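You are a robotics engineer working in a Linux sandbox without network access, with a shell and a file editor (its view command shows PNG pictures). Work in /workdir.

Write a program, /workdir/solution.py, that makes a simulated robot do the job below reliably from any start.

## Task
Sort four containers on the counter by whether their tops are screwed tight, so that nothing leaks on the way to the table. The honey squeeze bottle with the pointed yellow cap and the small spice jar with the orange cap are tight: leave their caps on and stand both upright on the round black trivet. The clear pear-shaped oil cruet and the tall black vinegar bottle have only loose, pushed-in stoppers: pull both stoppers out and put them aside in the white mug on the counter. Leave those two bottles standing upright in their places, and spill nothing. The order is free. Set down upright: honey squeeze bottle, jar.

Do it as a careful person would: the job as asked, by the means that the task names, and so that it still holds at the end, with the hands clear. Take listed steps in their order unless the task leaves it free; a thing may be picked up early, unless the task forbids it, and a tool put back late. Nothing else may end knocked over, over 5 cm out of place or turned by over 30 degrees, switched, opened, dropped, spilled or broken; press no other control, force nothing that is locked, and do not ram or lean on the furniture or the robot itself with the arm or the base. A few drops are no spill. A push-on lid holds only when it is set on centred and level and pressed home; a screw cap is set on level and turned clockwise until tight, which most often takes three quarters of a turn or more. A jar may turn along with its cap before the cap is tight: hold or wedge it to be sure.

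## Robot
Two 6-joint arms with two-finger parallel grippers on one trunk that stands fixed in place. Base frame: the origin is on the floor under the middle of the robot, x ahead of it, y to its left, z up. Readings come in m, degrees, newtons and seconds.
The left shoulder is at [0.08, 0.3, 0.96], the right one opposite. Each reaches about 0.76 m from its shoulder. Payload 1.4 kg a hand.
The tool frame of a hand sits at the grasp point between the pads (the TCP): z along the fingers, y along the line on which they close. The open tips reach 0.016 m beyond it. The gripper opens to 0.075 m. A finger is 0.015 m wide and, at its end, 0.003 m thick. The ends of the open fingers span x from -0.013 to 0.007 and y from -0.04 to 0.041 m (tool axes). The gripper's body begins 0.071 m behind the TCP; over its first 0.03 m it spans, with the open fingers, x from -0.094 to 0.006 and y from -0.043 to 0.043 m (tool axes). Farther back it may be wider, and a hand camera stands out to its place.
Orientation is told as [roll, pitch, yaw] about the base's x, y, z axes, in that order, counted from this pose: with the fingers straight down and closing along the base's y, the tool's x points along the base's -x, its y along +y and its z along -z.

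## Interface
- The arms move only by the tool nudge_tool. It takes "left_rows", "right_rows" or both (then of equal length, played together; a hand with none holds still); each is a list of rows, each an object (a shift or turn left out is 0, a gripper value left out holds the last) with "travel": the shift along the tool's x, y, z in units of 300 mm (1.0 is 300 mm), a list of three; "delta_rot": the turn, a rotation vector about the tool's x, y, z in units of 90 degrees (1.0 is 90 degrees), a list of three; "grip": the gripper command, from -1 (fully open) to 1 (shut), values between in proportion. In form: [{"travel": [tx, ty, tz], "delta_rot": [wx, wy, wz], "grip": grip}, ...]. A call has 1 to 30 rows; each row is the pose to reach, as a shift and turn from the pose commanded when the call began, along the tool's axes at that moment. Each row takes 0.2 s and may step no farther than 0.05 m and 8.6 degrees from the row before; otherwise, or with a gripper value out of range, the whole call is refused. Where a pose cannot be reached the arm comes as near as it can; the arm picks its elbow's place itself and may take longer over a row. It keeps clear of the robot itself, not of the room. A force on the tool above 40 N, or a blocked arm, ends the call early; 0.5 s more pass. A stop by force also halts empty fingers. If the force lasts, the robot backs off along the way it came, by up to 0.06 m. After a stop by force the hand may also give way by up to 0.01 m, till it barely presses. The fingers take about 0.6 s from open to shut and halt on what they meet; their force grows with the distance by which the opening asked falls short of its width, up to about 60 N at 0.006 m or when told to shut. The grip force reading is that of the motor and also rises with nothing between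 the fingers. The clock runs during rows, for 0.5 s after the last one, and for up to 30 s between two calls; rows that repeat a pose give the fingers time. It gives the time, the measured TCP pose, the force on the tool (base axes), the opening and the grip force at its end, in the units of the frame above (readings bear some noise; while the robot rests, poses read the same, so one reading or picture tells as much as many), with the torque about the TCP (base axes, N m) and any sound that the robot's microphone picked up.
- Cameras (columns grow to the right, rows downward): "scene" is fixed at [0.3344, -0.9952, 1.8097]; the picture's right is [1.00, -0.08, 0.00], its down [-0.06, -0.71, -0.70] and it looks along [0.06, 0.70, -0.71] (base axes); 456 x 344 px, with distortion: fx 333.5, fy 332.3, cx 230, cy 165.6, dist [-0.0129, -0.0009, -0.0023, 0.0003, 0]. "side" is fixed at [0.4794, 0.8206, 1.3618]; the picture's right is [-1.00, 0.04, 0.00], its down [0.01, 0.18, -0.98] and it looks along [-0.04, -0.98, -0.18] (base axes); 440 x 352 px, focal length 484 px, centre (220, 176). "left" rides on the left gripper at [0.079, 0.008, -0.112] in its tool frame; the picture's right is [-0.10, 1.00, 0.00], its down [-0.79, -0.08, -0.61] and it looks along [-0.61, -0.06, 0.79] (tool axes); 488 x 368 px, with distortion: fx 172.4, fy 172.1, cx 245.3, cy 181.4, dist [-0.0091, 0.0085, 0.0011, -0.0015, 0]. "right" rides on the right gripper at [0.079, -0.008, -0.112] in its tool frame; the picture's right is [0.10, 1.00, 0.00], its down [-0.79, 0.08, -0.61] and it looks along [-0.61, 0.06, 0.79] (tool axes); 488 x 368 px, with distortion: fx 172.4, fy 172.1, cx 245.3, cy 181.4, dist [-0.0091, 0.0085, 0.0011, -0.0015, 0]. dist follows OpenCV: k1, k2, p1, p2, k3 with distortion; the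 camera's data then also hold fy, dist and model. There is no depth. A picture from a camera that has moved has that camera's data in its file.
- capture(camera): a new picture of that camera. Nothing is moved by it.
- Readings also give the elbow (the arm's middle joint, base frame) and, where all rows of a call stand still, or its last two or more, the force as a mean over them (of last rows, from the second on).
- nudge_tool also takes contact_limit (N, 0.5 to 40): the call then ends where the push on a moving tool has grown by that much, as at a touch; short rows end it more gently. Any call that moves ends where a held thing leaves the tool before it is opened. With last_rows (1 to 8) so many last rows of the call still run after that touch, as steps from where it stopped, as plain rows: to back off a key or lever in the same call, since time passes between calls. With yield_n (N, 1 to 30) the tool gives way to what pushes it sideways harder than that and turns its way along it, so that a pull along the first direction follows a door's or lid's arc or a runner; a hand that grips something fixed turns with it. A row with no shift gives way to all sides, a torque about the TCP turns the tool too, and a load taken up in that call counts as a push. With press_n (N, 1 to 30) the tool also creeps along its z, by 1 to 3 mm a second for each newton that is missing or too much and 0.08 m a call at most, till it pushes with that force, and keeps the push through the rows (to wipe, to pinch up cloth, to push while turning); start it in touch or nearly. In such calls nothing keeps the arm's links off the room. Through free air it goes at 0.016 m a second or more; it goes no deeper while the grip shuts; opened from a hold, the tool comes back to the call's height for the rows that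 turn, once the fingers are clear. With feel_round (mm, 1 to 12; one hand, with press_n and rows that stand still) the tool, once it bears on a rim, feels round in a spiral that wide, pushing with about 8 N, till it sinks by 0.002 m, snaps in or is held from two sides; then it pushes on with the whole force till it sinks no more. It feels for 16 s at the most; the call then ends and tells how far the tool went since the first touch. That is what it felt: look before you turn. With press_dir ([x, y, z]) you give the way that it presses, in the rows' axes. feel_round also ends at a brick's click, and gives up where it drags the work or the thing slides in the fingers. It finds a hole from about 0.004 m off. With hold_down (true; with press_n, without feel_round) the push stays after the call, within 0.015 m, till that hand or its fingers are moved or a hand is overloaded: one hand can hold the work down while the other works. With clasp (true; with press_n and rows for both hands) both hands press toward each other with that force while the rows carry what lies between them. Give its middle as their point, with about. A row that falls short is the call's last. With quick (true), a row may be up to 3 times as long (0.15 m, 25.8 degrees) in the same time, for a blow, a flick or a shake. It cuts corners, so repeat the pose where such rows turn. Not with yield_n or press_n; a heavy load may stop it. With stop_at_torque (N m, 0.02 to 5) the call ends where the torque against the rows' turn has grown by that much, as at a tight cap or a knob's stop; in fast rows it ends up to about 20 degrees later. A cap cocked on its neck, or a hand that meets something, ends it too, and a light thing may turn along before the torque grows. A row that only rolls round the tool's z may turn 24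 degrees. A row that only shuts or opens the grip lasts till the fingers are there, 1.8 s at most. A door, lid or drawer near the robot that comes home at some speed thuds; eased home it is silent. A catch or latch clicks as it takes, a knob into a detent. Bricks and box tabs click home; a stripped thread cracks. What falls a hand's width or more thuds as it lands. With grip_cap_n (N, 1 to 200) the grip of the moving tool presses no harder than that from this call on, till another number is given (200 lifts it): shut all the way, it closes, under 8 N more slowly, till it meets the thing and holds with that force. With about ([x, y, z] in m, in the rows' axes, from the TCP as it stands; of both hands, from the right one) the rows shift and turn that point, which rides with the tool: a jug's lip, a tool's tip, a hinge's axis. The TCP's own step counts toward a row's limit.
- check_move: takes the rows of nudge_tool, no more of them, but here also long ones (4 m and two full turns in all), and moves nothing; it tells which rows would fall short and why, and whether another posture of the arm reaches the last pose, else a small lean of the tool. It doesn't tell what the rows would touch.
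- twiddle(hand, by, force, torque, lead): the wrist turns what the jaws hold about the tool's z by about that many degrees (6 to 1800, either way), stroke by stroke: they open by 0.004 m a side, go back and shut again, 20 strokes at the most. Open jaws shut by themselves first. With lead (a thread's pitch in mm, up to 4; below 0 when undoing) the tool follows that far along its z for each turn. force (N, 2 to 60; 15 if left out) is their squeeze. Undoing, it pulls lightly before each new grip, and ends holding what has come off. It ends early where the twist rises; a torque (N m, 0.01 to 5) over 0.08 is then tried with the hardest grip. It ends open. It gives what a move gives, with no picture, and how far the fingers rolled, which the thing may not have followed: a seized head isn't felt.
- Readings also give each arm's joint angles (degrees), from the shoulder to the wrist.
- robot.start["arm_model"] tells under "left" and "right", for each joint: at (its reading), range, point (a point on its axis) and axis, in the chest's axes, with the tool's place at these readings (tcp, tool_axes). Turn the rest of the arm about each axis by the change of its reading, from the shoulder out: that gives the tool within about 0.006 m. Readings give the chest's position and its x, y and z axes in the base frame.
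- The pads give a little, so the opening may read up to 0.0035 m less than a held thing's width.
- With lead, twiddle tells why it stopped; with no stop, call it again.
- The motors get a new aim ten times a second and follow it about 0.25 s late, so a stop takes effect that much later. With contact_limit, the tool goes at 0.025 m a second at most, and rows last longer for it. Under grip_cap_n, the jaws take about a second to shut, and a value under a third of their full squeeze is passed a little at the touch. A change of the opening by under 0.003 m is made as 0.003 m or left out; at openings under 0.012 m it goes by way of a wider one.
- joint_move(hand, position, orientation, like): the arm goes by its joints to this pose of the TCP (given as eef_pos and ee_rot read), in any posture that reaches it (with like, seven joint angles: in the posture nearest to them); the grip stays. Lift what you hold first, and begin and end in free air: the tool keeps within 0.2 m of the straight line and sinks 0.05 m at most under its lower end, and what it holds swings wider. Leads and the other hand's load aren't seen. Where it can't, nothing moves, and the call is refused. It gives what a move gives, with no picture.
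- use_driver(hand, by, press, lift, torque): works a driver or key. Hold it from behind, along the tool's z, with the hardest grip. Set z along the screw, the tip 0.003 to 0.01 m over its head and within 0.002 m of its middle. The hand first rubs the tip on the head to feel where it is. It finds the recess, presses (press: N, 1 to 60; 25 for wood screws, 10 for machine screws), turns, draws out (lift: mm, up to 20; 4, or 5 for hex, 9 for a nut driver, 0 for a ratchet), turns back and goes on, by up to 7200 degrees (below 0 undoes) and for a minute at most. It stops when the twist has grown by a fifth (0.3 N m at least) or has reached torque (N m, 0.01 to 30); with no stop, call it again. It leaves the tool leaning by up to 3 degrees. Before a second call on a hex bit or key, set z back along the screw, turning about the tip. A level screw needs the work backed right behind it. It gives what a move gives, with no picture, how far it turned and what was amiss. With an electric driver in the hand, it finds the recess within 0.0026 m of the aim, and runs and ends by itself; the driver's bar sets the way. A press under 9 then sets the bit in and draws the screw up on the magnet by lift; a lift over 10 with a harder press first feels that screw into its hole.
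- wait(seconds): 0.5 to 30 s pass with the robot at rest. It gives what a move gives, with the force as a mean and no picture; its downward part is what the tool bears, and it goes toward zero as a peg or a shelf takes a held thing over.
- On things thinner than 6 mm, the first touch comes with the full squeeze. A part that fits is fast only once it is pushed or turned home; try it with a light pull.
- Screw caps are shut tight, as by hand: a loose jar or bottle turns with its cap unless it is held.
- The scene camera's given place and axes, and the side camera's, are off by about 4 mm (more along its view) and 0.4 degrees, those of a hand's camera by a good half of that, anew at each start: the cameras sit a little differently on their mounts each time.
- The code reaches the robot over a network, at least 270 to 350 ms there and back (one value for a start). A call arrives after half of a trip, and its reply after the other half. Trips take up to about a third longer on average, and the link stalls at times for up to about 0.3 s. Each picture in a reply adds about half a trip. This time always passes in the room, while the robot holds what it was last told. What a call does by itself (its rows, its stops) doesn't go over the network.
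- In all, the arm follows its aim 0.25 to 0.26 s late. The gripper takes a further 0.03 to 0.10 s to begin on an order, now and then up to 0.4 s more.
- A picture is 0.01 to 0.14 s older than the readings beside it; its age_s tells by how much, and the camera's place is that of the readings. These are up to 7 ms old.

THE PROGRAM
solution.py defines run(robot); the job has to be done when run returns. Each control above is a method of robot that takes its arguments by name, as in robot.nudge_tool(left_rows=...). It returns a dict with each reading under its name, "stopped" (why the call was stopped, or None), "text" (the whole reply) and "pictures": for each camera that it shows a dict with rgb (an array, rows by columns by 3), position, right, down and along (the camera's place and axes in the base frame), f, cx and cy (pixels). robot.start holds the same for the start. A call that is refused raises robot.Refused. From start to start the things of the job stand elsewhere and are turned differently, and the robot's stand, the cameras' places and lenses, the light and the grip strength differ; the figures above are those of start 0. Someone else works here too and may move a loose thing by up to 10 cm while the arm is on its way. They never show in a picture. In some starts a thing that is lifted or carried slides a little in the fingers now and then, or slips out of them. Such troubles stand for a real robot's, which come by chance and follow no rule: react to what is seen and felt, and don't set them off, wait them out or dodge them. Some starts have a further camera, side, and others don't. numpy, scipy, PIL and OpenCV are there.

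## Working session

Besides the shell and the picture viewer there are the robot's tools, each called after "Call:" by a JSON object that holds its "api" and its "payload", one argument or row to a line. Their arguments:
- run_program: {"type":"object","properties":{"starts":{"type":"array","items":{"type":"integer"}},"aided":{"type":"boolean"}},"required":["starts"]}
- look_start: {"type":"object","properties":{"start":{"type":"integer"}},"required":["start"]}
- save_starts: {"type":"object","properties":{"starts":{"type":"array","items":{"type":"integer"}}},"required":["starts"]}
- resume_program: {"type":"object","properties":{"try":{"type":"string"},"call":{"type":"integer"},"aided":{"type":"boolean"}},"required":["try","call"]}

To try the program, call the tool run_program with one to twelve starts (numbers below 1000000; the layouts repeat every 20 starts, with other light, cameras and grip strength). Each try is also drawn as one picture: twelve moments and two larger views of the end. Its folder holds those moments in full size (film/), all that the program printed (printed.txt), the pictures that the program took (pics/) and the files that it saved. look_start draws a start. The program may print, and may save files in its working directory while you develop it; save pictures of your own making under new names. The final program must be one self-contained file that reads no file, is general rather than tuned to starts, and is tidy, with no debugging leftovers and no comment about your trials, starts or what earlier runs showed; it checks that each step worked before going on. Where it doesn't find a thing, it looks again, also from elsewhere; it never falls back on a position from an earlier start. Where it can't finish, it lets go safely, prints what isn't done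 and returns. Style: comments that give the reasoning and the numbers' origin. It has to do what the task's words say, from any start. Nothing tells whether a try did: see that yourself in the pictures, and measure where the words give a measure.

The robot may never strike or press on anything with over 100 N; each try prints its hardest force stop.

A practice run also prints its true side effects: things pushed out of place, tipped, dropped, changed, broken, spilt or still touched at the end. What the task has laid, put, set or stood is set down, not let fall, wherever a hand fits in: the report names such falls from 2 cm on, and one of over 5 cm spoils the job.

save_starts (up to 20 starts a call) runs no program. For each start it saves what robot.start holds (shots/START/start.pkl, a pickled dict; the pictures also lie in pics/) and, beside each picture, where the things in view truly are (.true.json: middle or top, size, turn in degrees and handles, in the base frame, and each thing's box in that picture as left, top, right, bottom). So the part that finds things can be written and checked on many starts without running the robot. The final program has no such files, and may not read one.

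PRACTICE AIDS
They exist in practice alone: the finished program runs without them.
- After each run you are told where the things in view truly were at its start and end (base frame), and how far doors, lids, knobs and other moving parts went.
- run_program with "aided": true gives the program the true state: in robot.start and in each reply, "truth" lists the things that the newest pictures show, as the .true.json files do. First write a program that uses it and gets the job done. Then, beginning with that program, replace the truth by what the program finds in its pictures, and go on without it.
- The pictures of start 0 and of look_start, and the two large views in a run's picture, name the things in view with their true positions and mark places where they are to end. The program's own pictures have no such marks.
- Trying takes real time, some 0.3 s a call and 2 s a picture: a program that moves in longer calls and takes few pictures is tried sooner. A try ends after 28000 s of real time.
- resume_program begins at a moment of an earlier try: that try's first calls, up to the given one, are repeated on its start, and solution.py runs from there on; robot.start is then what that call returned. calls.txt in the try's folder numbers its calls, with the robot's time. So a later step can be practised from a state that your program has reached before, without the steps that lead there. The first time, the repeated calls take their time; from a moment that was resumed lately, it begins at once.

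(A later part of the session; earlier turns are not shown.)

```bash
cd /workdir && ls && wc -l src/*.py dev/tail.py && cat dev/mk.sh dev/dev.sh
```

```text
dev
pics
runs
shots
solution.py
src
start0
   71 src/a_head.py
  156 src/b_things.py
  172 src/c_arm.py
  212 src/d_view.py
  220 src/e_room.py
  420 src/f_plan.py
  102 src/g_drive.py
  142 src/h_look.py
  368 src/i_job.py
   65 dev/tail.py
 1928 total
#!/bin/bash
cd /workdir; cat src/[a-y]_*.py > ${1:-dev/sol.py}
#!/bin/bash
cd /workdir; dev/mk.sh; cat dev/sol.py dev/tail.py > solution.py; python -c "import solution"
```

```bash
cd /workdir && cat src/i_job.py
```

```text
# --------------------------------------------------------------------------- the job

# From here a hand's camera sees the whole worktop, and the hand is short of its edge.
FOLDED = np.array([0.0, -35, 85, 80, 0, 0])
# Further poses to look from, for the left hand; all are short of the worktop's edge.
OUTLOOKS = np.array([(0.31, 0.44, 1.17, -15, 42), (0.33, 0.13, 1.26, 0, 52),
                     (0.33, 0.22, 1.08, 0, 25)])
ATTEMPTS = 5  # failures of one step before it is given up


def home(arm):
    return np.array([0.29, 0.3 * arm.side, 1.18, 0, 48])


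class Job:
    def __init__(self, robot):
        self.robot = robot
        self.driver = Driver(robot)
        self.arms = list(self.driver.arms.values())
        self.room = Room(self.driver.arms)
        self.planner = Planner(self.room)
        self.lookout = Lookout(robot, self.room)
        self.stoppers = [bottle.stopper for bottle in self.room.bottles]
        self.strays = []  # stoppers that have slipped out of the fingers
        self.failures = Counter()

    # ---- looking

    def survey(self):
        """Finds the things from two places of each hand, and calibrates the arms."""
        lookout, driver = self.lookout, self.driver
        first = [lookout.view(arm.name, self.robot.start["pictures"][arm.name]) for arm in self.arms]
        for arm in self.arms:
            driver.grip(arm, 0)
        driver.play({arm: between(arm.joints, FOLDED, 16) for arm in self.arms})
        views = [lookout.view(arm.name) for arm in self.arms]
        self.room.calibrate()
        for arm in self.arms:
            inward = np.array([0.31, 0.09 * arm.side, 1.15, 0, 40])
            driver.move(arm, [arm.pose(), inward], BRISK)
            views.append(lookout.view(arm.name))
            driver.move(arm, [inward, home(arm)], BRISK)
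        views += [lookout.view(camera) for camera in lookout.fixed]
        self.room.calibrate()
        lookout.find(views, self.room.things.values())
        for view in first:
            self.room.aim(view)
        lookout.find_edge(first + views)
        lookout.find_handle(views)

    def seek(self, thing):
        """Looks for a thing again, each time from other places."""
        lookout, views = self.lookout, []
        outlook = OUTLOOKS[self.failures[self.seek, thing] % len(OUTLOOKS)]
        for arm in self.planner.free_arms():
            self.travel(arm, outlook * [1, arm.side, 1, arm.side, 1])
            views.append(lookout.view(arm.name))
            self.travel(arm, home(arm))
            views.append(lookout.view(arm.name))
        views += [lookout.view(camera) for camera in lookout.fixed]
        lookout.find(views, [thing])
        lookout.find_handle(views)
        if not thing.seen:
            raise Trouble("no camera shows it")

    def look_out(self, arm):
        """The hand's view of a room in which nothing has moved."""
        views, moved = self.lookout.look(arm)
        if moved:
            raise Trouble(f"the {moved[0].name} stands elsewhere now")
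        return views[0]

    # ---- one hand

    def way_to(self, arm, goal):
        return self.planner.route(arm, arm.nearest_pose(), goal, arm.opening, arm.load)

    def travel(self, arm, goal):
        way = self.way_to(arm, goal)
        if way is None:
            raise Trouble(f"the {arm.name} hand has no free way")
        self.driver.move(arm, way, BRISK)

    def reach(self, grasp, opening, parts=None):
        """Brings the open fingers around a thing; returns the grasp as it came out."""
        arm, thing, planned = grasp.arm, grasp.thing, grasp
        self.driver.grip(arm, opening)
        self.travel(arm, grasp.before)
        for near in (False, True):
            foot = self.lookout.locate(self.look_out(arm), thing, thing.foot, parts)
            if foot is None and not near:
                raise Trouble(f"the {arm.name} hand doesn't see the {thing.name} before it")
            grasp = grasp if foot is None else planned.at(foot)
            if norm(grasp.foot - planned.foot) > 0.016:
                raise Trouble(f"the {thing.name} isn't where it was expected")
            if not near:
                self.driver.move(arm, [arm.pose(), grasp.before, grasp.pose], GENTLE)
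            self.driver.settle(arm, grasp.pose)
        return grasp

    def close(self, thing, grasp, force):
        arm, height = grasp.arm, grasp.hold[0]
        width = thing.width(height)
        self.driver.grip(arm, 0, force)
        if not -0.007 < arm.opening - width < 0.005:  # the pads give by up to 3.5 mm
            found = arm.opening
            self.driver.grip(arm, max(found, width) + 0.02)
            raise Trouble(f"the fingers close to {found / MM:.0f} mm on the {thing.name}, "
                          f"not to {width / MM:.0f} mm")
        arm.holds, arm.grasp = thing, grasp
        # A slide of 12 mm does no harm, and the opening creeps by up to 1 mm on its own.
        arm.narrowest = arm.opening - (width - thing.width(height + 0.012)) - 0.002

    def take(self, pick):
        """Grips a standing thing; returns the grasp as it came out."""
        pick = self.reach(pick, pick.thing.loose_opening)
        self.close(pick.thing, pick, pick.thing.squeeze)
        pick.arm.load = pick.load()
        return pick

    def track(self, arm):
        """Notes that a held thing is where the hand is now."""
        thing, grasp, pose = arm.holds, arm.grasp, arm.pose()
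        foot = pose[:3] + turn(2, pose[3] - grasp.pose[3]) @ (grasp.foot - grasp.pose[:3])
        self.room.put(thing, foot)
        thing.turned += pose[3] - grasp.pose[3]
        arm.grasp = replace(grasp, foot=foot, pose=np.r_[pose[:4], grasp.pose[4]])
        arm.grasp = arm.grasp.at(np.r_[foot[:2], self.room.support(thing, foot[:2])])

    def legs(self, thing, way):
        """The legs of a carry, with a stop before the trivet: what has slipped would drag that."""
        for first, last in zip(way, way[1:]):
            poses = between(first, last, 40)
            gaps = norm(poses[:, :2] - self.room.trivet.foot[:2]) - self.room.trivet.radius - thing.radius
            stop = poses[np.argmax(gaps < 0.025)]
            if norm(stop[:2] - first[:2]) > 0.01:
                yield first, stop
                first = stop
            yield first, last

    def carry(self, arm, put):
        """Lifts the thing in a hand and stands it down elsewhere, still gripped."""
        thing, pick, driver = arm.holds, arm.grasp, self.driver
        higher = (pick.pose[2] - pick.foot[2]) - (put.pose[2] - put.foot[2])  # after a slide
        put = replace(put, pose=shifted(put.pose, higher * UP))
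        way = self.planner.carry_route(pick, put)
        if way is None:
            raise Trouble(f"there is no free way for the {thing.name}")
        if thing in self.room.bottles and thing.place is None:
            thing.place, thing.turned = pick.foot, 0.0
        arm.weight = arm.weight or thing.weight
        driver.move(arm, [arm.pose(), way[0]], GENTLE)
        for leg in self.legs(thing, way):
            arm.check_hold()
            driver.weigh(arm, leg[0])
            driver.move(arm, leg, GENTLE)
        arm.check_hold()
        self.track(arm)
        self.look_out(arm)
        driver.move(arm, [way[-1], put.pose], GENTLE)
        self.stand_down(arm)
        if abs(arm.pose()[2] - put.pose[2]) > 0.012:
            raise Trouble(f"the {thing.name} doesn't stand at the height that was expected")

    def stand_down(self, arm):
        """Takes the hand's lift off a held thing, till that keeps the hand up by standing."""
        pose = np.r_[arm.pose()[:4], arm.grasp.pose[4]]
        arm.weight = -1.0
        for _ in range(4 if arm.opening > 0.005 else 0):
            self.driver.move(arm, [pose, pose], GENTLE)
            if arm.pose()[2] > pose[2] - 0.005:
                break
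            pose[2] = arm.pose()[2]
        self.driver.relax(arm)
        self.track(arm)
        arm.grasp.pose[2] = arm.pose()[2]
        self.room.put(arm.holds, arm.grasp.foot)

    def let_go(self, arm, before=None):
        """Opens, and leaves by the pose from which a hand would come to the thing."""
        thing = arm.holds
        self.driver.grip(arm, thing.loose_opening)
        arm.holds = arm.load = None
        if before is not None:
            self.driver.move(arm, [arm.pose(), before], GENTLE)
        self.lookout.look(arm)
        self.travel(arm, home(arm))

    # ---- steps

    def transfer(self, thing, plan):
        if not plan:
            raise Trouble(f"no hand can bring the {thing.name} to where it is to go")
        pick, put = plan
        self.take(pick)
        self.carry(pick.arm, put)
        self.let_go(pick.arm, put.before)

    def deliver(self, thing):
        """Stands a thing on the trivet, or makes the next move toward that."""
        planner = self.planner
        plan = planner.advance(thing)
        if worth(plan) < 0:  # a grip that is both tight and awkward: make room for a better one
            plan = planner.clearing(
                thing, lambda: worth(planner.advance(thing)) > worth(plan) + 0.012) or plan
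        self.transfer(thing, plan)

    def put_back(self, bottle):
        self.transfer(bottle, self.planner.homecoming(bottle))

    def uncork(self, bottle):
        """Puts a bottle's stopper into the mug, or makes the next move toward that."""
        planner = self.planner
        uncorking = partial(planner.uncorking, bottle)
        plan = uncorking()
        if not plan:
            return self.transfer(bottle, planner.detour(bottle, bottle.foot, uncorking)
                                 or planner.clearing(bottle, uncorking))
        pick, hold, pull = plan
        holder, puller, in_place = pick.arm, pull.arm, pick is hold
        pick = self.take(pick)
        if not in_place:
            self.carry(holder, hold)
        self.pull(bottle, holder, pull)
        release = self.way_to_mug(puller)
        if release:  # if the holder is in the way, the stopper waits for the next step
            self.release(puller, *release)
        if not in_place:
            self.carry(holder, pick)
        self.let_go(holder, pick.before)

    def pull(self, bottle, holder, grasp):
        """Pulls the stopper out of a bottle that the other hand holds."""
        puller, driver, stopper = grasp.arm, self.driver, bottle.stopper
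        grasp = self.reach(grasp, AROUND_STOPPER, bottle.parts[1:])
        self.close(stopper, grasp, 60)
        stances, pops = {arm: arm.joints for arm in self.arms}, driver.pops
        try:
            # The arms are springs, so they are told the poses that give these forces. In
            # small steps, the pulling hand jumps no higher than it must.
            for force in span(6, HARDEST_PULL, 2):
                driver.play({holder: [holder.braced(stances[holder], 1 - force)] * 3,
                             puller: [puller.braced(stances[puller], force)] * 3})
                if puller.pose()[2] > grasp.pose[2] + 0.04:
                    break
        finally:
            driver.relax(holder, puller)
            risen = puller.pose()[2] > grasp.pose[2] + 0.04
            if driver.pops > pops or (risen and puller.has_hold() and holder.has_hold()):
                puller.load = grasp.load(stopper.body[0].profile[0, 1])
                bottle.stopper = None
                holder.load = holder.grasp.load()
            else:
                puller.holds = None
        if bottle.stopper:
            driver.grip(puller, AROUND_STOPPER)
            raise Trouble(f"the {stopper.name} doesn't come out")
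        puller.check_hold()

    def way_to_mug(self, arm):
        """A way to a pose above the mug, and the pose below that for letting go; or None."""
        for pose in self.planner.releases(arm, alone=False)[:4]:
            way = self.way_to(arm, shifted(pose, 0.04 * UP))
            if way is not None:
                return way, pose
        return None

    def stow(self, stopper):
        arm = next(arm for arm in self.arms if arm.holds is stopper)
        release = self.way_to_mug(arm)
        if not release:
            raise Trouble(f"the {arm.name} hand has no free way to the mug")
        self.release(arm, *release)

    def release(self, arm, way, pose):
        """Lets the stopper down into the mug's mouth, and opens there."""
        driver, planned = self.driver, self.room.mug.foot
        driver.move(arm, way, BRISK)
        arm.check_hold()
        foot = self.lookout.locate(self.look_out(arm), self.room.mug, self.room.mug.foot)
        if foot is None:
            raise Trouble(f"the {arm.name} hand doesn't see the mug under it")
        pose = shifted(pose, foot - planned)
        driver.move(arm, [arm.pose(), pose], GENTLE)
        driver.settle(arm, pose)
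        arm.check_hold()
        driver.grip(arm, 0.036)
        arm.holds = arm.load = None
        driver.move(arm, [pose, way[-1]], GENTLE)
        self.travel(arm, home(arm))

    def fetch(self, stopper):
        raise Trouble(f"the {stopper.name} isn't in sight")

    # ---- after a trouble

    def free_hand(self, arm):
        """Stands down what a hand holds, unless that is a stopper, and takes the hand home."""
        thing = arm.holds
        if thing in self.stoppers:
            if arm.has_hold():
                return
            self.strays.append(thing)
            arm.holds = arm.load = None
        elif thing:
            self.track(arm)
            off_rim = abs(norm(thing.foot[:2] - self.room.trivet.foot[:2]) - self.room.trivet.radius)
            if arm.has_hold() and off_rim < thing.radius + 0.008:
                spots = self.planner.trivet_spots(thing) if thing in self.room.tight else []
                spots = [spot for spot, _ in sorted(spots, key=lambda spot: spot[1])[:4]]
                spots += list(self.planner.free_spots(thing, thing.foot)[:12])
                put = self.planner.refuge(arm.grasp, spots)
                if put:
                    self.carry(arm, put)
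            self.stand_down(arm)
            return self.let_go(arm)
        if norm(arm.pose()[:3] - home(arm)[:3]) > 0.02:
            self.travel(arm, home(arm))

    def recover(self):
        """One hand may have to wait for the other, so each gets more than one turn."""
        for arm in sorted(self.arms, key=lambda arm: arm.holds is not None) * 3:
            try:
                self.free_hand(arm)
            except Trouble as trouble:
                print(f"While freeing the {arm.name} hand: {trouble}.")

    # ---- the whole

    def open_steps(self):
        """What is left to do, in order: rows of a step, its thing, and what is amiss."""
        room = self.room
        steps = [(self.seek, thing, "is not in sight")
                 for thing in room.things.values() if not thing.seen]
        if len(room.standing()) < len(room.things):  # an arm might run into what wasn't found
            return steps
        steps += [(self.stow, arm.holds, "is not in the mug")
                  for arm in self.arms if arm.holds in self.stoppers]
        steps += [(self.fetch, stopper, "is not in the mug") for stopper in self.strays]
        steps += [(self.uncork, bottle, "still has its stopper")
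                  for bottle in room.bottles if bottle.stopper]
        steps += [(self.deliver, thing, "is not on the trivet") for thing in room.tight
                  if norm((thing.foot - room.trivet.foot)[:2]) > room.trivet.radius - thing.radius]
        steps += [(self.put_back, bottle, "is not in its place")
                  for bottle in room.bottles if bottle.away]
        return steps

    def run(self):
        self.survey()
        for _ in range(30):
            # A step that has failed waits till the others, which may clear its way, are tried.
            steps = sorted(self.open_steps(), key=lambda step: self.failures[step[:2]])
            if not steps or self.failures[steps[0][:2]] >= ATTEMPTS:
                break
            step, thing, _ = steps[0]
            try:
                step(thing)
            except Trouble as trouble:
                print(f"Trouble with the {thing.name}: {trouble}.")
                self.failures[step, thing] += 1
                self.recover()
            self.lookout.look(*self.arms)
        amiss = [f"the {thing.name} {what}" for _, thing, what in self.open_steps()]
        print("Not done: " + "; ".join(amiss) + "." if amiss else "Done.")


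def run(robot):
    Job(robot).run()
```

```bash
cd /workdir && cat src/a_head.py src/b_things.py src/c_arm.py
```

```text
"""Stands the honey bottle and the spice jar on the trivet, and puts the stoppers of
the oil cruet and the vinegar bottle into the mug.

The things are found by laying their outlines and colours over the pictures of all
cameras. The same pictures calibrate the arms, whose readings are some degrees off.
Each hand looks again just before it grips or lets go. A stopper sits tighter than
its bottle weighs, so one hand holds the bottle down while the other one pulls.

Units are metres, degrees and newtons, in the base frame, unless a name says otherwise.
"""
from collections import Counter
from contextlib import contextmanager
from dataclasses import dataclass, replace
from functools import lru_cache, partial

import cv2
import numpy as np
from scipy.ndimage import maximum_filter
from scipy.optimize import least_squares
from scipy.sparse import csr_matrix
from scipy.sparse.csgraph import dijkstra
from scipy.spatial import cKDTree
from scipy.spatial.transform import Rotation

MM = 0.001
UP = np.array([0.0, 0.0, 1.0])
COUNTER = 0.93  # height of the worktop
OPEN = 0.075  # the fingers' widest opening


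class Trouble(Exception):
    """A step did not go as planned; the message tells what was seen or felt."""


def turn(axis, degrees):
    """Rotation matrices about x, y or z (axis 0, 1, 2), one for each angle."""
    angle = np.radians(np.asarray(degrees, float))
    i, j = (axis + 1) % 3, (axis + 2) % 3
    m = np.zeros(angle.shape + (3, 3))
    m[..., axis, axis] = 1
    m[..., i, i] = m[..., j, j] = np.cos(angle)
    m[..., j, i] = np.sin(angle)
    m[..., i, j] = -np.sin(angle)
    return m


def from_vector(degrees):
    return Rotation.from_rotvec(degrees, degrees=True).as_matrix()


def to_vector(matrix):
    return Rotation.from_matrix(matrix).as_rotvec(degrees=True)


def transposed(matrix):
    return np.swapaxes(matrix, -1, -2)


def grid(*axes):
    """All combinations of the given values, one in each row."""
    return np.stack(np.meshgrid(*axes, indexing="ij"), -1).reshape(-1, len(axes))


def span(low, high, step):
    return np.arange(low, high + step / 2, step)


def norm(vectors):
    return np.linalg.norm(vectors, axis=-1)


# ---------------------------------------------------------------------------- things

# Colours are (log brightness, log red/green, log green/blue) less those of the worktop
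# in the same picture, which takes out exposure and colour cast: (mean, spread).
COLOURS = {
    "orange": ((0.35, 0.49, 0.74), (0.6, 0.09, 0.20)),
    "yellow": ((0.50, 0.16, 0.85), (0.5, 0.08, 0.25)),
    "amber": ((0.30, 0.05, 0.01), (0.2, 0.06, 0.08)),
    "oil": ((0.12, 0.07, 0.30), (0.4, 0.08, 0.15)),
    "black": ((-0.85, -0.04, -0.06), (0.35, 0.08, 0.10)),
    "slate": ((-0.40, -0.08, -0.12), (0.35, 0.05, 0.06)),
    "white": ((0.95, -0.06, -0.03), (0.4, 0.05, 0.07)),
    "worktop": ((0.0, 0.0, 0.0), (0.35, 0.05, 0.06)),
    "iron": ((-0.30, -0.07, -0.11), (0.3, 0.05, 0.06)),
    "wood": ((0.20, 0.45, 0.85), (0.9, 0.20, 0.35)),
}


@dataclass
class Part:
    """A round piece of a thing. Sizes are measured in calibrated pictures, in mm."""
    profile: tuple  # (radius, height above the thing's foot), from the bottom up
    colour: str = None
    rims: tuple = ()  # which ends of the profile show as an edge: 0 bottom, -1 top

    def __post_init__(self):
        self.profile = np.array(self.profile, float) * MM


@dataclass(eq=False)
class Thing:
    name: str
    body: list
    stopper: "Thing" = None  # while it sits in the neck; its heights are the bottle's
    holds: np.ndarray = None  # see side_holds
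    squeeze: float = 0.0
    weight: float = 0.0  # a first guess; the arm weighs it when it lifts
    hollow: float = 0.0  # inner radius
    foot: np.ndarray = None  # middle of the underside; None while that is unknown
    seen: bool = False  # whether it still showed there when it was last in full sight
    stand: int = 0  # counts the places where it has stood
    handle: float = None  # the direction in which a handle stands out
    place: np.ndarray = None  # where a bottle belongs, once a hand has carried it
    turned: float = 0.0  # by how much the hands have turned it

    @property
    def parts(self):
        return self.body + (self.stopper.body if self.stopper else [])

    @property
    def radius(self):
        return max(part.profile[:, 0].max() for part in self.parts)

    @property
    def height(self):
        return max(part.profile[:, 1].max() for part in self.parts)

    @property
    def profile(self):
        return np.vstack([part.profile for part in self.parts])

    @property
    def away(self):
        """Whether it has to be put back; this keeps well within 5 cm and 30 degrees."""
        return self.place is not None and (
            norm(self.foot - self.place) > 0.018 or abs(self.turned) > 23)

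    @property
    def loose_opening(self):
        """Fingers this far apart are free of it."""
        return min(2 * self.radius + 0.02, OPEN)

    def width(self, height):
        """What the fingers meet: their pads reach from 7 mm under the TCP to 13 mm over it."""
        radii, heights = self.profile.T
        return 2 * np.interp(height + span(-0.007, 0.013, MM), heights, radii).max()

    def balls(self, low=0.0):
        """Its surface from a height upward, as rings of small balls about its foot."""
        radii, heights = self.profile.T
        z, angle = grid(np.linspace(low, self.height, 12), np.radians(span(0, 315, 45))).T
        r = np.interp(z + 1e-6, heights, radii)
        return np.c_[r * np.cos(angle), r * np.sin(angle), z, np.full(len(z), MM)]

    def distance(self, points):
        """From points to its surface, negative inside; points are taken from its foot."""
        table = distance_table(tuple(map(tuple, self.profile)), self.hollow)
        row = np.clip(points[..., 2] / MM + 100.5, 0, 599).astype(int)
        column = np.minimum(norm(points[..., :2]) / MM + 0.5, 249).astype(int)
        distance = table[row, column]
        if self.handle is not None:
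            for ball in HANDLE @ turn(2, self.handle).T:
                distance = np.minimum(distance, norm(points - ball) - 0.010)
        return distance


HANDLE = np.array([(46, 0, 80), (60, 0, 76), (68, 0, 61), (67, 0, 44), (59, 0, 29),
                   (47, 0, 22)]) * MM  # the middle line of the mug's handle


@lru_cache
def distance_table(profile, hollow):
    """Distances to a round thing in 1 mm steps of height (from -0.1 m) and radius."""
    corners = np.array([(0, 0), *profile, (0, profile[-1][1])]) / MM + (0, 100)
    solid = cv2.fillPoly(np.zeros((600, 250), np.uint8), [corners.round().astype(np.int32)], 1)
    solid[110:, :round(hollow / MM)] = 0
    outside, inside = (cv2.distanceTransform(s, cv2.DIST_L2, 0) for s in (1 - solid, solid))
    return (outside - inside) * MM


def side_holds(heights, pitches):
    """Rows of (height of the TCP, how far it goes past the axis, pitch, price).

    The price is in metres of clearance: the first height and a deep grip hold best, and
    the fingertips serve only for what is out of reach otherwise.
    """
    holds = grid(heights, (0.006, -0.001, -0.007), pitches)
    return np.c_[holds, 0.15 * (holds[:, 0] - heights[0]) + 0.8 * (0.006 - holds[:, 1])]


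def make_things():
    """The things of the job, the ones that are easiest to see first."""
    # The hand's camera hangs 0.1 m under a level hand, so a low grip needs a steep hand,
    # which doesn't reach as far. The bottles are held 0.11 m under their stoppers, which
    # leaves room for the other hand.
    any_pitch, level = (0, 5, 10, 15, 22, 30, 38, 46), (0, 6, 12)
    return {
        "mug": Thing("mug", [Part([(39, 0), (34, 85), (35.5, 102)], "white", (0, -1))],
                     hollow=0.029),
        "jar": Thing("spice jar", [
            Part([(21.5, 0), (21.5, 78)], None, (0,)),
            Part([(19.5, 85), (19.5, 103)], "orange", (0, -1))],
            holds=side_holds((0.058, 0.090, 0.097), any_pitch), squeeze=25, weight=1.0),
        "honey": Thing("honey bottle", [
            Part([(24.5, 0), (24.5, 97), (12, 121)], "amber", (0,)),
            Part([(13.5, 121), (13.5, 137)], "yellow", (0,)),
            Part([(10, 137), (6, 169)], "yellow", (-1,))],
            holds=side_holds((0.070, 0.086, 0.126), any_pitch), squeeze=15, weight=1.3),
        "vinegar": Thing("vinegar bottle", [
            Part([(24.5, 0), (24.5, 162), (20, 175)], "black", (0,)),
            Part([(20, 175), (10.5, 195), (10.5, 252)], "black")],
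            Thing("vinegar bottle's stopper", [
                Part([(13.8, 252), (13.8, 268)], "slate", (0, -1)),
                Part([(3.5, 268), (3.5, 305)])]),
            holds=side_holds((0.140,), level), squeeze=45, weight=4.3),
        "trivet": Thing("trivet", [Part([(90, 0), (90, 18)], "iron", (0, -1))]),
        "cruet": Thing("oil cruet", [
            Part([(22, 0), (28, 10), (35, 25), (38, 42), (35.5, 60)], "oil", (0,)),
            Part([(35.5, 60), (30.5, 80), (22, 110), (14, 140), (11.5, 155), (11.5, 224)])],
            Thing("oil cruet's stopper", [
                Part([(13, 224), (13, 238)], "slate", (0, -1)),
                Part([(3.5, 238), (3.5, 283)])]),
            holds=side_holds((0.115,), level), squeeze=45, weight=4.4),
    }


# ------------------------------------------------------------------------------ arms

# Link lengths and joint ranges are those of robot.start["arm_model"]. The joints are
# counted so that both arms share the same formulas.
UPPER_ARM = 0.264
FOREARM = np.array([0.245, 0.0, 0.06])
WRIST = 0.074
WRIST_TO_TCP = np.array([0.044, 0.0, 0.1664])  # in the tool's axes
LEVEL_TOOL = np.array([[0.0, 0, 1], [0, 1, 0], [-1, 0, 0]])  # fingers ahead, camera below
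# The elbow is straight at 14 degrees; the arm follows rows only some degrees short of it.
JOINT_LOW = np.array([-140, -80, 24, -85, -80, -110])
JOINT_HIGH = np.array([140, 110, 165, 85, 80, 110])
STIFFNESS = np.array([80, 80, 80, 10, 10, 10])  # N m/rad, from the sag under known loads

# How far an arm may truly be from its readings (standard deviations): offsets of the six
# joints, shift and tilt of its base, shift and turn of its camera on the mount.
ARM_SPREAD = np.r_[0.8, 0.8, 1.0, 3.5, 2.5, 4.0, [0.006] * 3, 0.3, 0.8, 0.3,
                   [0.002] * 3, [0.25] * 3]
HAND_DOWN = np.array([0.0, 20, 80, 80, 0, 0])  # about where the read TCP is the true one


def forward(side, joints):
    """TCP, tool axes, and the places of shoulder, elbow and the two wrist joints."""
    q = np.moveaxis(np.asarray(joints, float), -1, 0)
    axes = turn(2, q[0])
    shoulder = np.array([0.06, 0.3 * side, 0.96]) + axes @ [0.02, 0, 0]
    axes = axes @ turn(1, q[1])
    elbow = shoulder + axes @ [0, 0, UPPER_ARM]
    axes = axes @ turn(1, q[2] - 90)
    wrist = elbow + axes @ FOREARM
    axes = axes @ turn(1, q[3])
    swivel = wrist + axes @ [WRIST, 0, 0]
    axes = axes @ turn(2, q[4]) @ turn(0, q[5]) @ LEVEL_TOOL
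    return swivel + axes @ WRIST_TO_TCP, axes, np.stack([shoulder, elbow, wrist, swivel], -2)


def inverse(side, tcp, axes):
    """Joints for a pose, with the elbow up; NaN where the arm is too short."""
    x, y, z = np.moveaxis(tcp - axes @ WRIST_TO_TCP - [0.06, 0.3 * side, 0.96], -1, 0)
    base = np.degrees(np.arctan2(y, x))
    rest = turn(2, -base) @ axes @ LEVEL_TOOL.T
    swivel = np.degrees(np.arcsin(np.clip(rest[..., 1, 0], -1, 1)))
    dip = np.arctan2(-rest[..., 2, 0], rest[..., 0, 0])
    rest = turn(2, -swivel) @ turn(1, -np.degrees(dip)) @ rest
    roll = np.degrees(np.arctan2(rest[..., 2, 1], rest[..., 1, 1]))
    out, high = np.hypot(x, y) - 0.02 - WRIST * np.cos(dip), z + WRIST * np.sin(dip)
    a, b = UPPER_ARM, norm(FOREARM)
    cosine = (out ** 2 + high ** 2 - a * a - b * b) / (2 * a * b)
    bend = np.arccos(np.where(abs(cosine) < 1, cosine, np.nan))
    shoulder = np.arctan2(out, high) - np.arctan2(b * np.sin(bend), a + b * np.cos(bend))
    elbow = bend + np.arctan2(FOREARM[2], FOREARM[0])
    pitches = np.degrees([shoulder, elbow, dip - shoulder - elbow + np.pi / 2])
    return np.stack([base, *pitches, swivel, roll], -1)


def tool_axes(pose):
    """A pose is (x, y, z, yaw, pitch): the fingers close level and point down by pitch."""
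    return turn(2, pose[..., 3]) @ turn(1, pose[..., 4]) @ LEVEL_TOOL


def hand_balls(opening):
    """The hand as groups of balls (x, y, z, radius) in the tool's axes; each is convex.

    The sizes are the ones given for the gripper, filled in from pictures of it.
    """
    def block(xs, ys, zs, radius):
        points = grid(xs, ys, zs)
        return np.c_[points, np.full(len(points), radius)] * MM

    half = opening / MM / 2
    groups = []
    for s in (-1, 1):
        # A finger is a wedge: 3 mm thick at its tip, 25 mm thick and 60 mm tall at its root.
        groups.append(np.vstack([
            block([-10, 4], [s * (half + 2)], [12], 4),
            block([-14, 3], [s * (half + 5)], [-3], 6),
            block([-22, 1], [s * (half + 8)], [-20], 9),
            block([-38, -20, -3], [s * (half + 12)], [-40, -60], 13)]))
    wide = max(half + 15, 33)
    groups.append(block([-84, -57, -30, -3], np.linspace(-wide, wide, 5), [-72], 10))  # slides
    groups.append(block([-80, -44, -8], [-29, 0, 29], [-86], 14))  # rail
    groups.append(block([-44], [0], [-110, -138, -166, -195], 33))  # motor
    groups.append(block([-75, -105], [0], [-160, -195], 32))  # wrist motor
    groups.append(block([10, 35, 60], [0], [-127], 10))  # camera stalk
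    groups.append(block([86], [0], [-124], 15))  # camera
    return groups


class Arm:
    """One arm: what it reads, what it was told, and where it truly is."""

    def __init__(self, name, side):
        self.name, self.side = name, side
        self.error = np.zeros(len(ARM_SPREAD))
        self.joints = self.opening = None
        self.told = None  # the joints of the commanded pose
        self.holds = None  # the thing in its fingers
        self.grasp = None  # how it holds that
        self.narrowest = None  # with less opening than this, that has slipped
        self.load = None  # the balls of what it holds, in the tool's axes
        self.weight = 0.0  # the upward force that it adds for its load

    def read(self, reply):
        q = reply[self.name + "_joint angles"]
        s = self.side
        self.joints = np.array([-s * q[0], q[1], q[3], q[4], s * (q[5] - 90), -s * q[6]])
        self.opening = reply[self.name + "_opening"]

    def has_hold(self):
        return self.opening > self.narrowest

    def check_hold(self):
        if not self.has_hold():
            raise Trouble(f"the {self.holds.name} has slipped in the fingers")

    def mount(self, error):
        """Turn and shift that take the arm's nominal base to its true one."""
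        tilt = from_vector(error[9:12])
        read, off = forward(self.side, [HAND_DOWN, HAND_DOWN + error[:6]])[0]
        return tilt, read + error[6:9] - tilt @ off

    def place(self, joints, error=None):
        """The true TCP, tool axes and joint places at these joint readings."""
        error = self.error if error is None else error
        tilt, shift = self.mount(error)
        tcp, axes, links = forward(self.side, joints + error[:6])
        return tcp @ tilt.T + shift, tilt @ axes, links @ tilt.T + shift

    def solve(self, pose, slack=0):
        """The joint readings that truly give this pose; NaN where there are none.

        Plans keep the joints in their ranges; a move may take some degrees of slack.
        """
        tilt, shift = self.mount(self.error)
        q = inverse(self.side, (pose[..., :3] - shift) @ tilt, tilt.T @ tool_axes(pose))
        q -= self.error[:6]
        fit = (q >= JOINT_LOW - slack) & (q <= JOINT_HIGH + 0.5 * slack)
        return np.where(fit.all(-1, keepdims=True), q, np.nan)

    def pose(self, joints=None):
        tcp, axes, _ = self.place(self.joints if joints is None else joints)
        x, y, z = axes[:, 2]
        return np.r_[tcp, np.degrees([np.arctan2(y, x), np.arctan2(-z, np.hypot(x, y))])]

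    def nearest_pose(self):
        """A pose that a plan can start from, also after a jolt has rolled or stretched the arm."""
        joints = np.clip(self.joints, JOINT_LOW + 1, JOINT_HIGH - 1)
        rolled = joints + np.outer(span(-25, 25, 0.25), np.eye(6)[5])
        return self.pose(rolled[np.argmin(abs(self.place(rolled)[1][:, 2, 1]))])

    def braced(self, joints, force):
        """The joints to ask for so that the soft arm stays at these and lifts with force."""
        steps = np.asarray(joints)[..., None, :] + 0.5 * np.eye(6)
        rise = forward(self.side, steps)[0][..., 2] - forward(self.side, steps - np.eye(6))[0][..., 2]
        return joints + np.degrees(np.degrees(rise) * force / STIFFNESS)

    def balls(self, joints, opening, load=None):
        """The arm as groups of balls in the base frame, for any number of postures."""
        tcp, axes, links = self.place(joints)
        groups = []
        for group in hand_balls(opening) + ([] if load is None else [load]):
            centres = tcp[..., None, :] + group[:, :3] @ transposed(axes)
            radii = np.broadcast_to(group[:, 3:], centres.shape[:-1] + (1,))
            groups.append(np.concatenate([centres, radii], -1))
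        for i, radii in enumerate([[50, 45, 45, 45, 58], [58, 54, 50, 48, 48, 48, 50], [50, 46]]):
            share = np.linspace(0, 1, len(radii))[:, None]
            centres = links[..., i, None, :] * (1 - share) + links[..., i + 1, None, :] * share
            radii = np.broadcast_to(np.array(radii)[:, None] * MM, centres.shape[:-1] + (1,))
            groups.append(np.concatenate([centres, radii], -1))
        return groups
```

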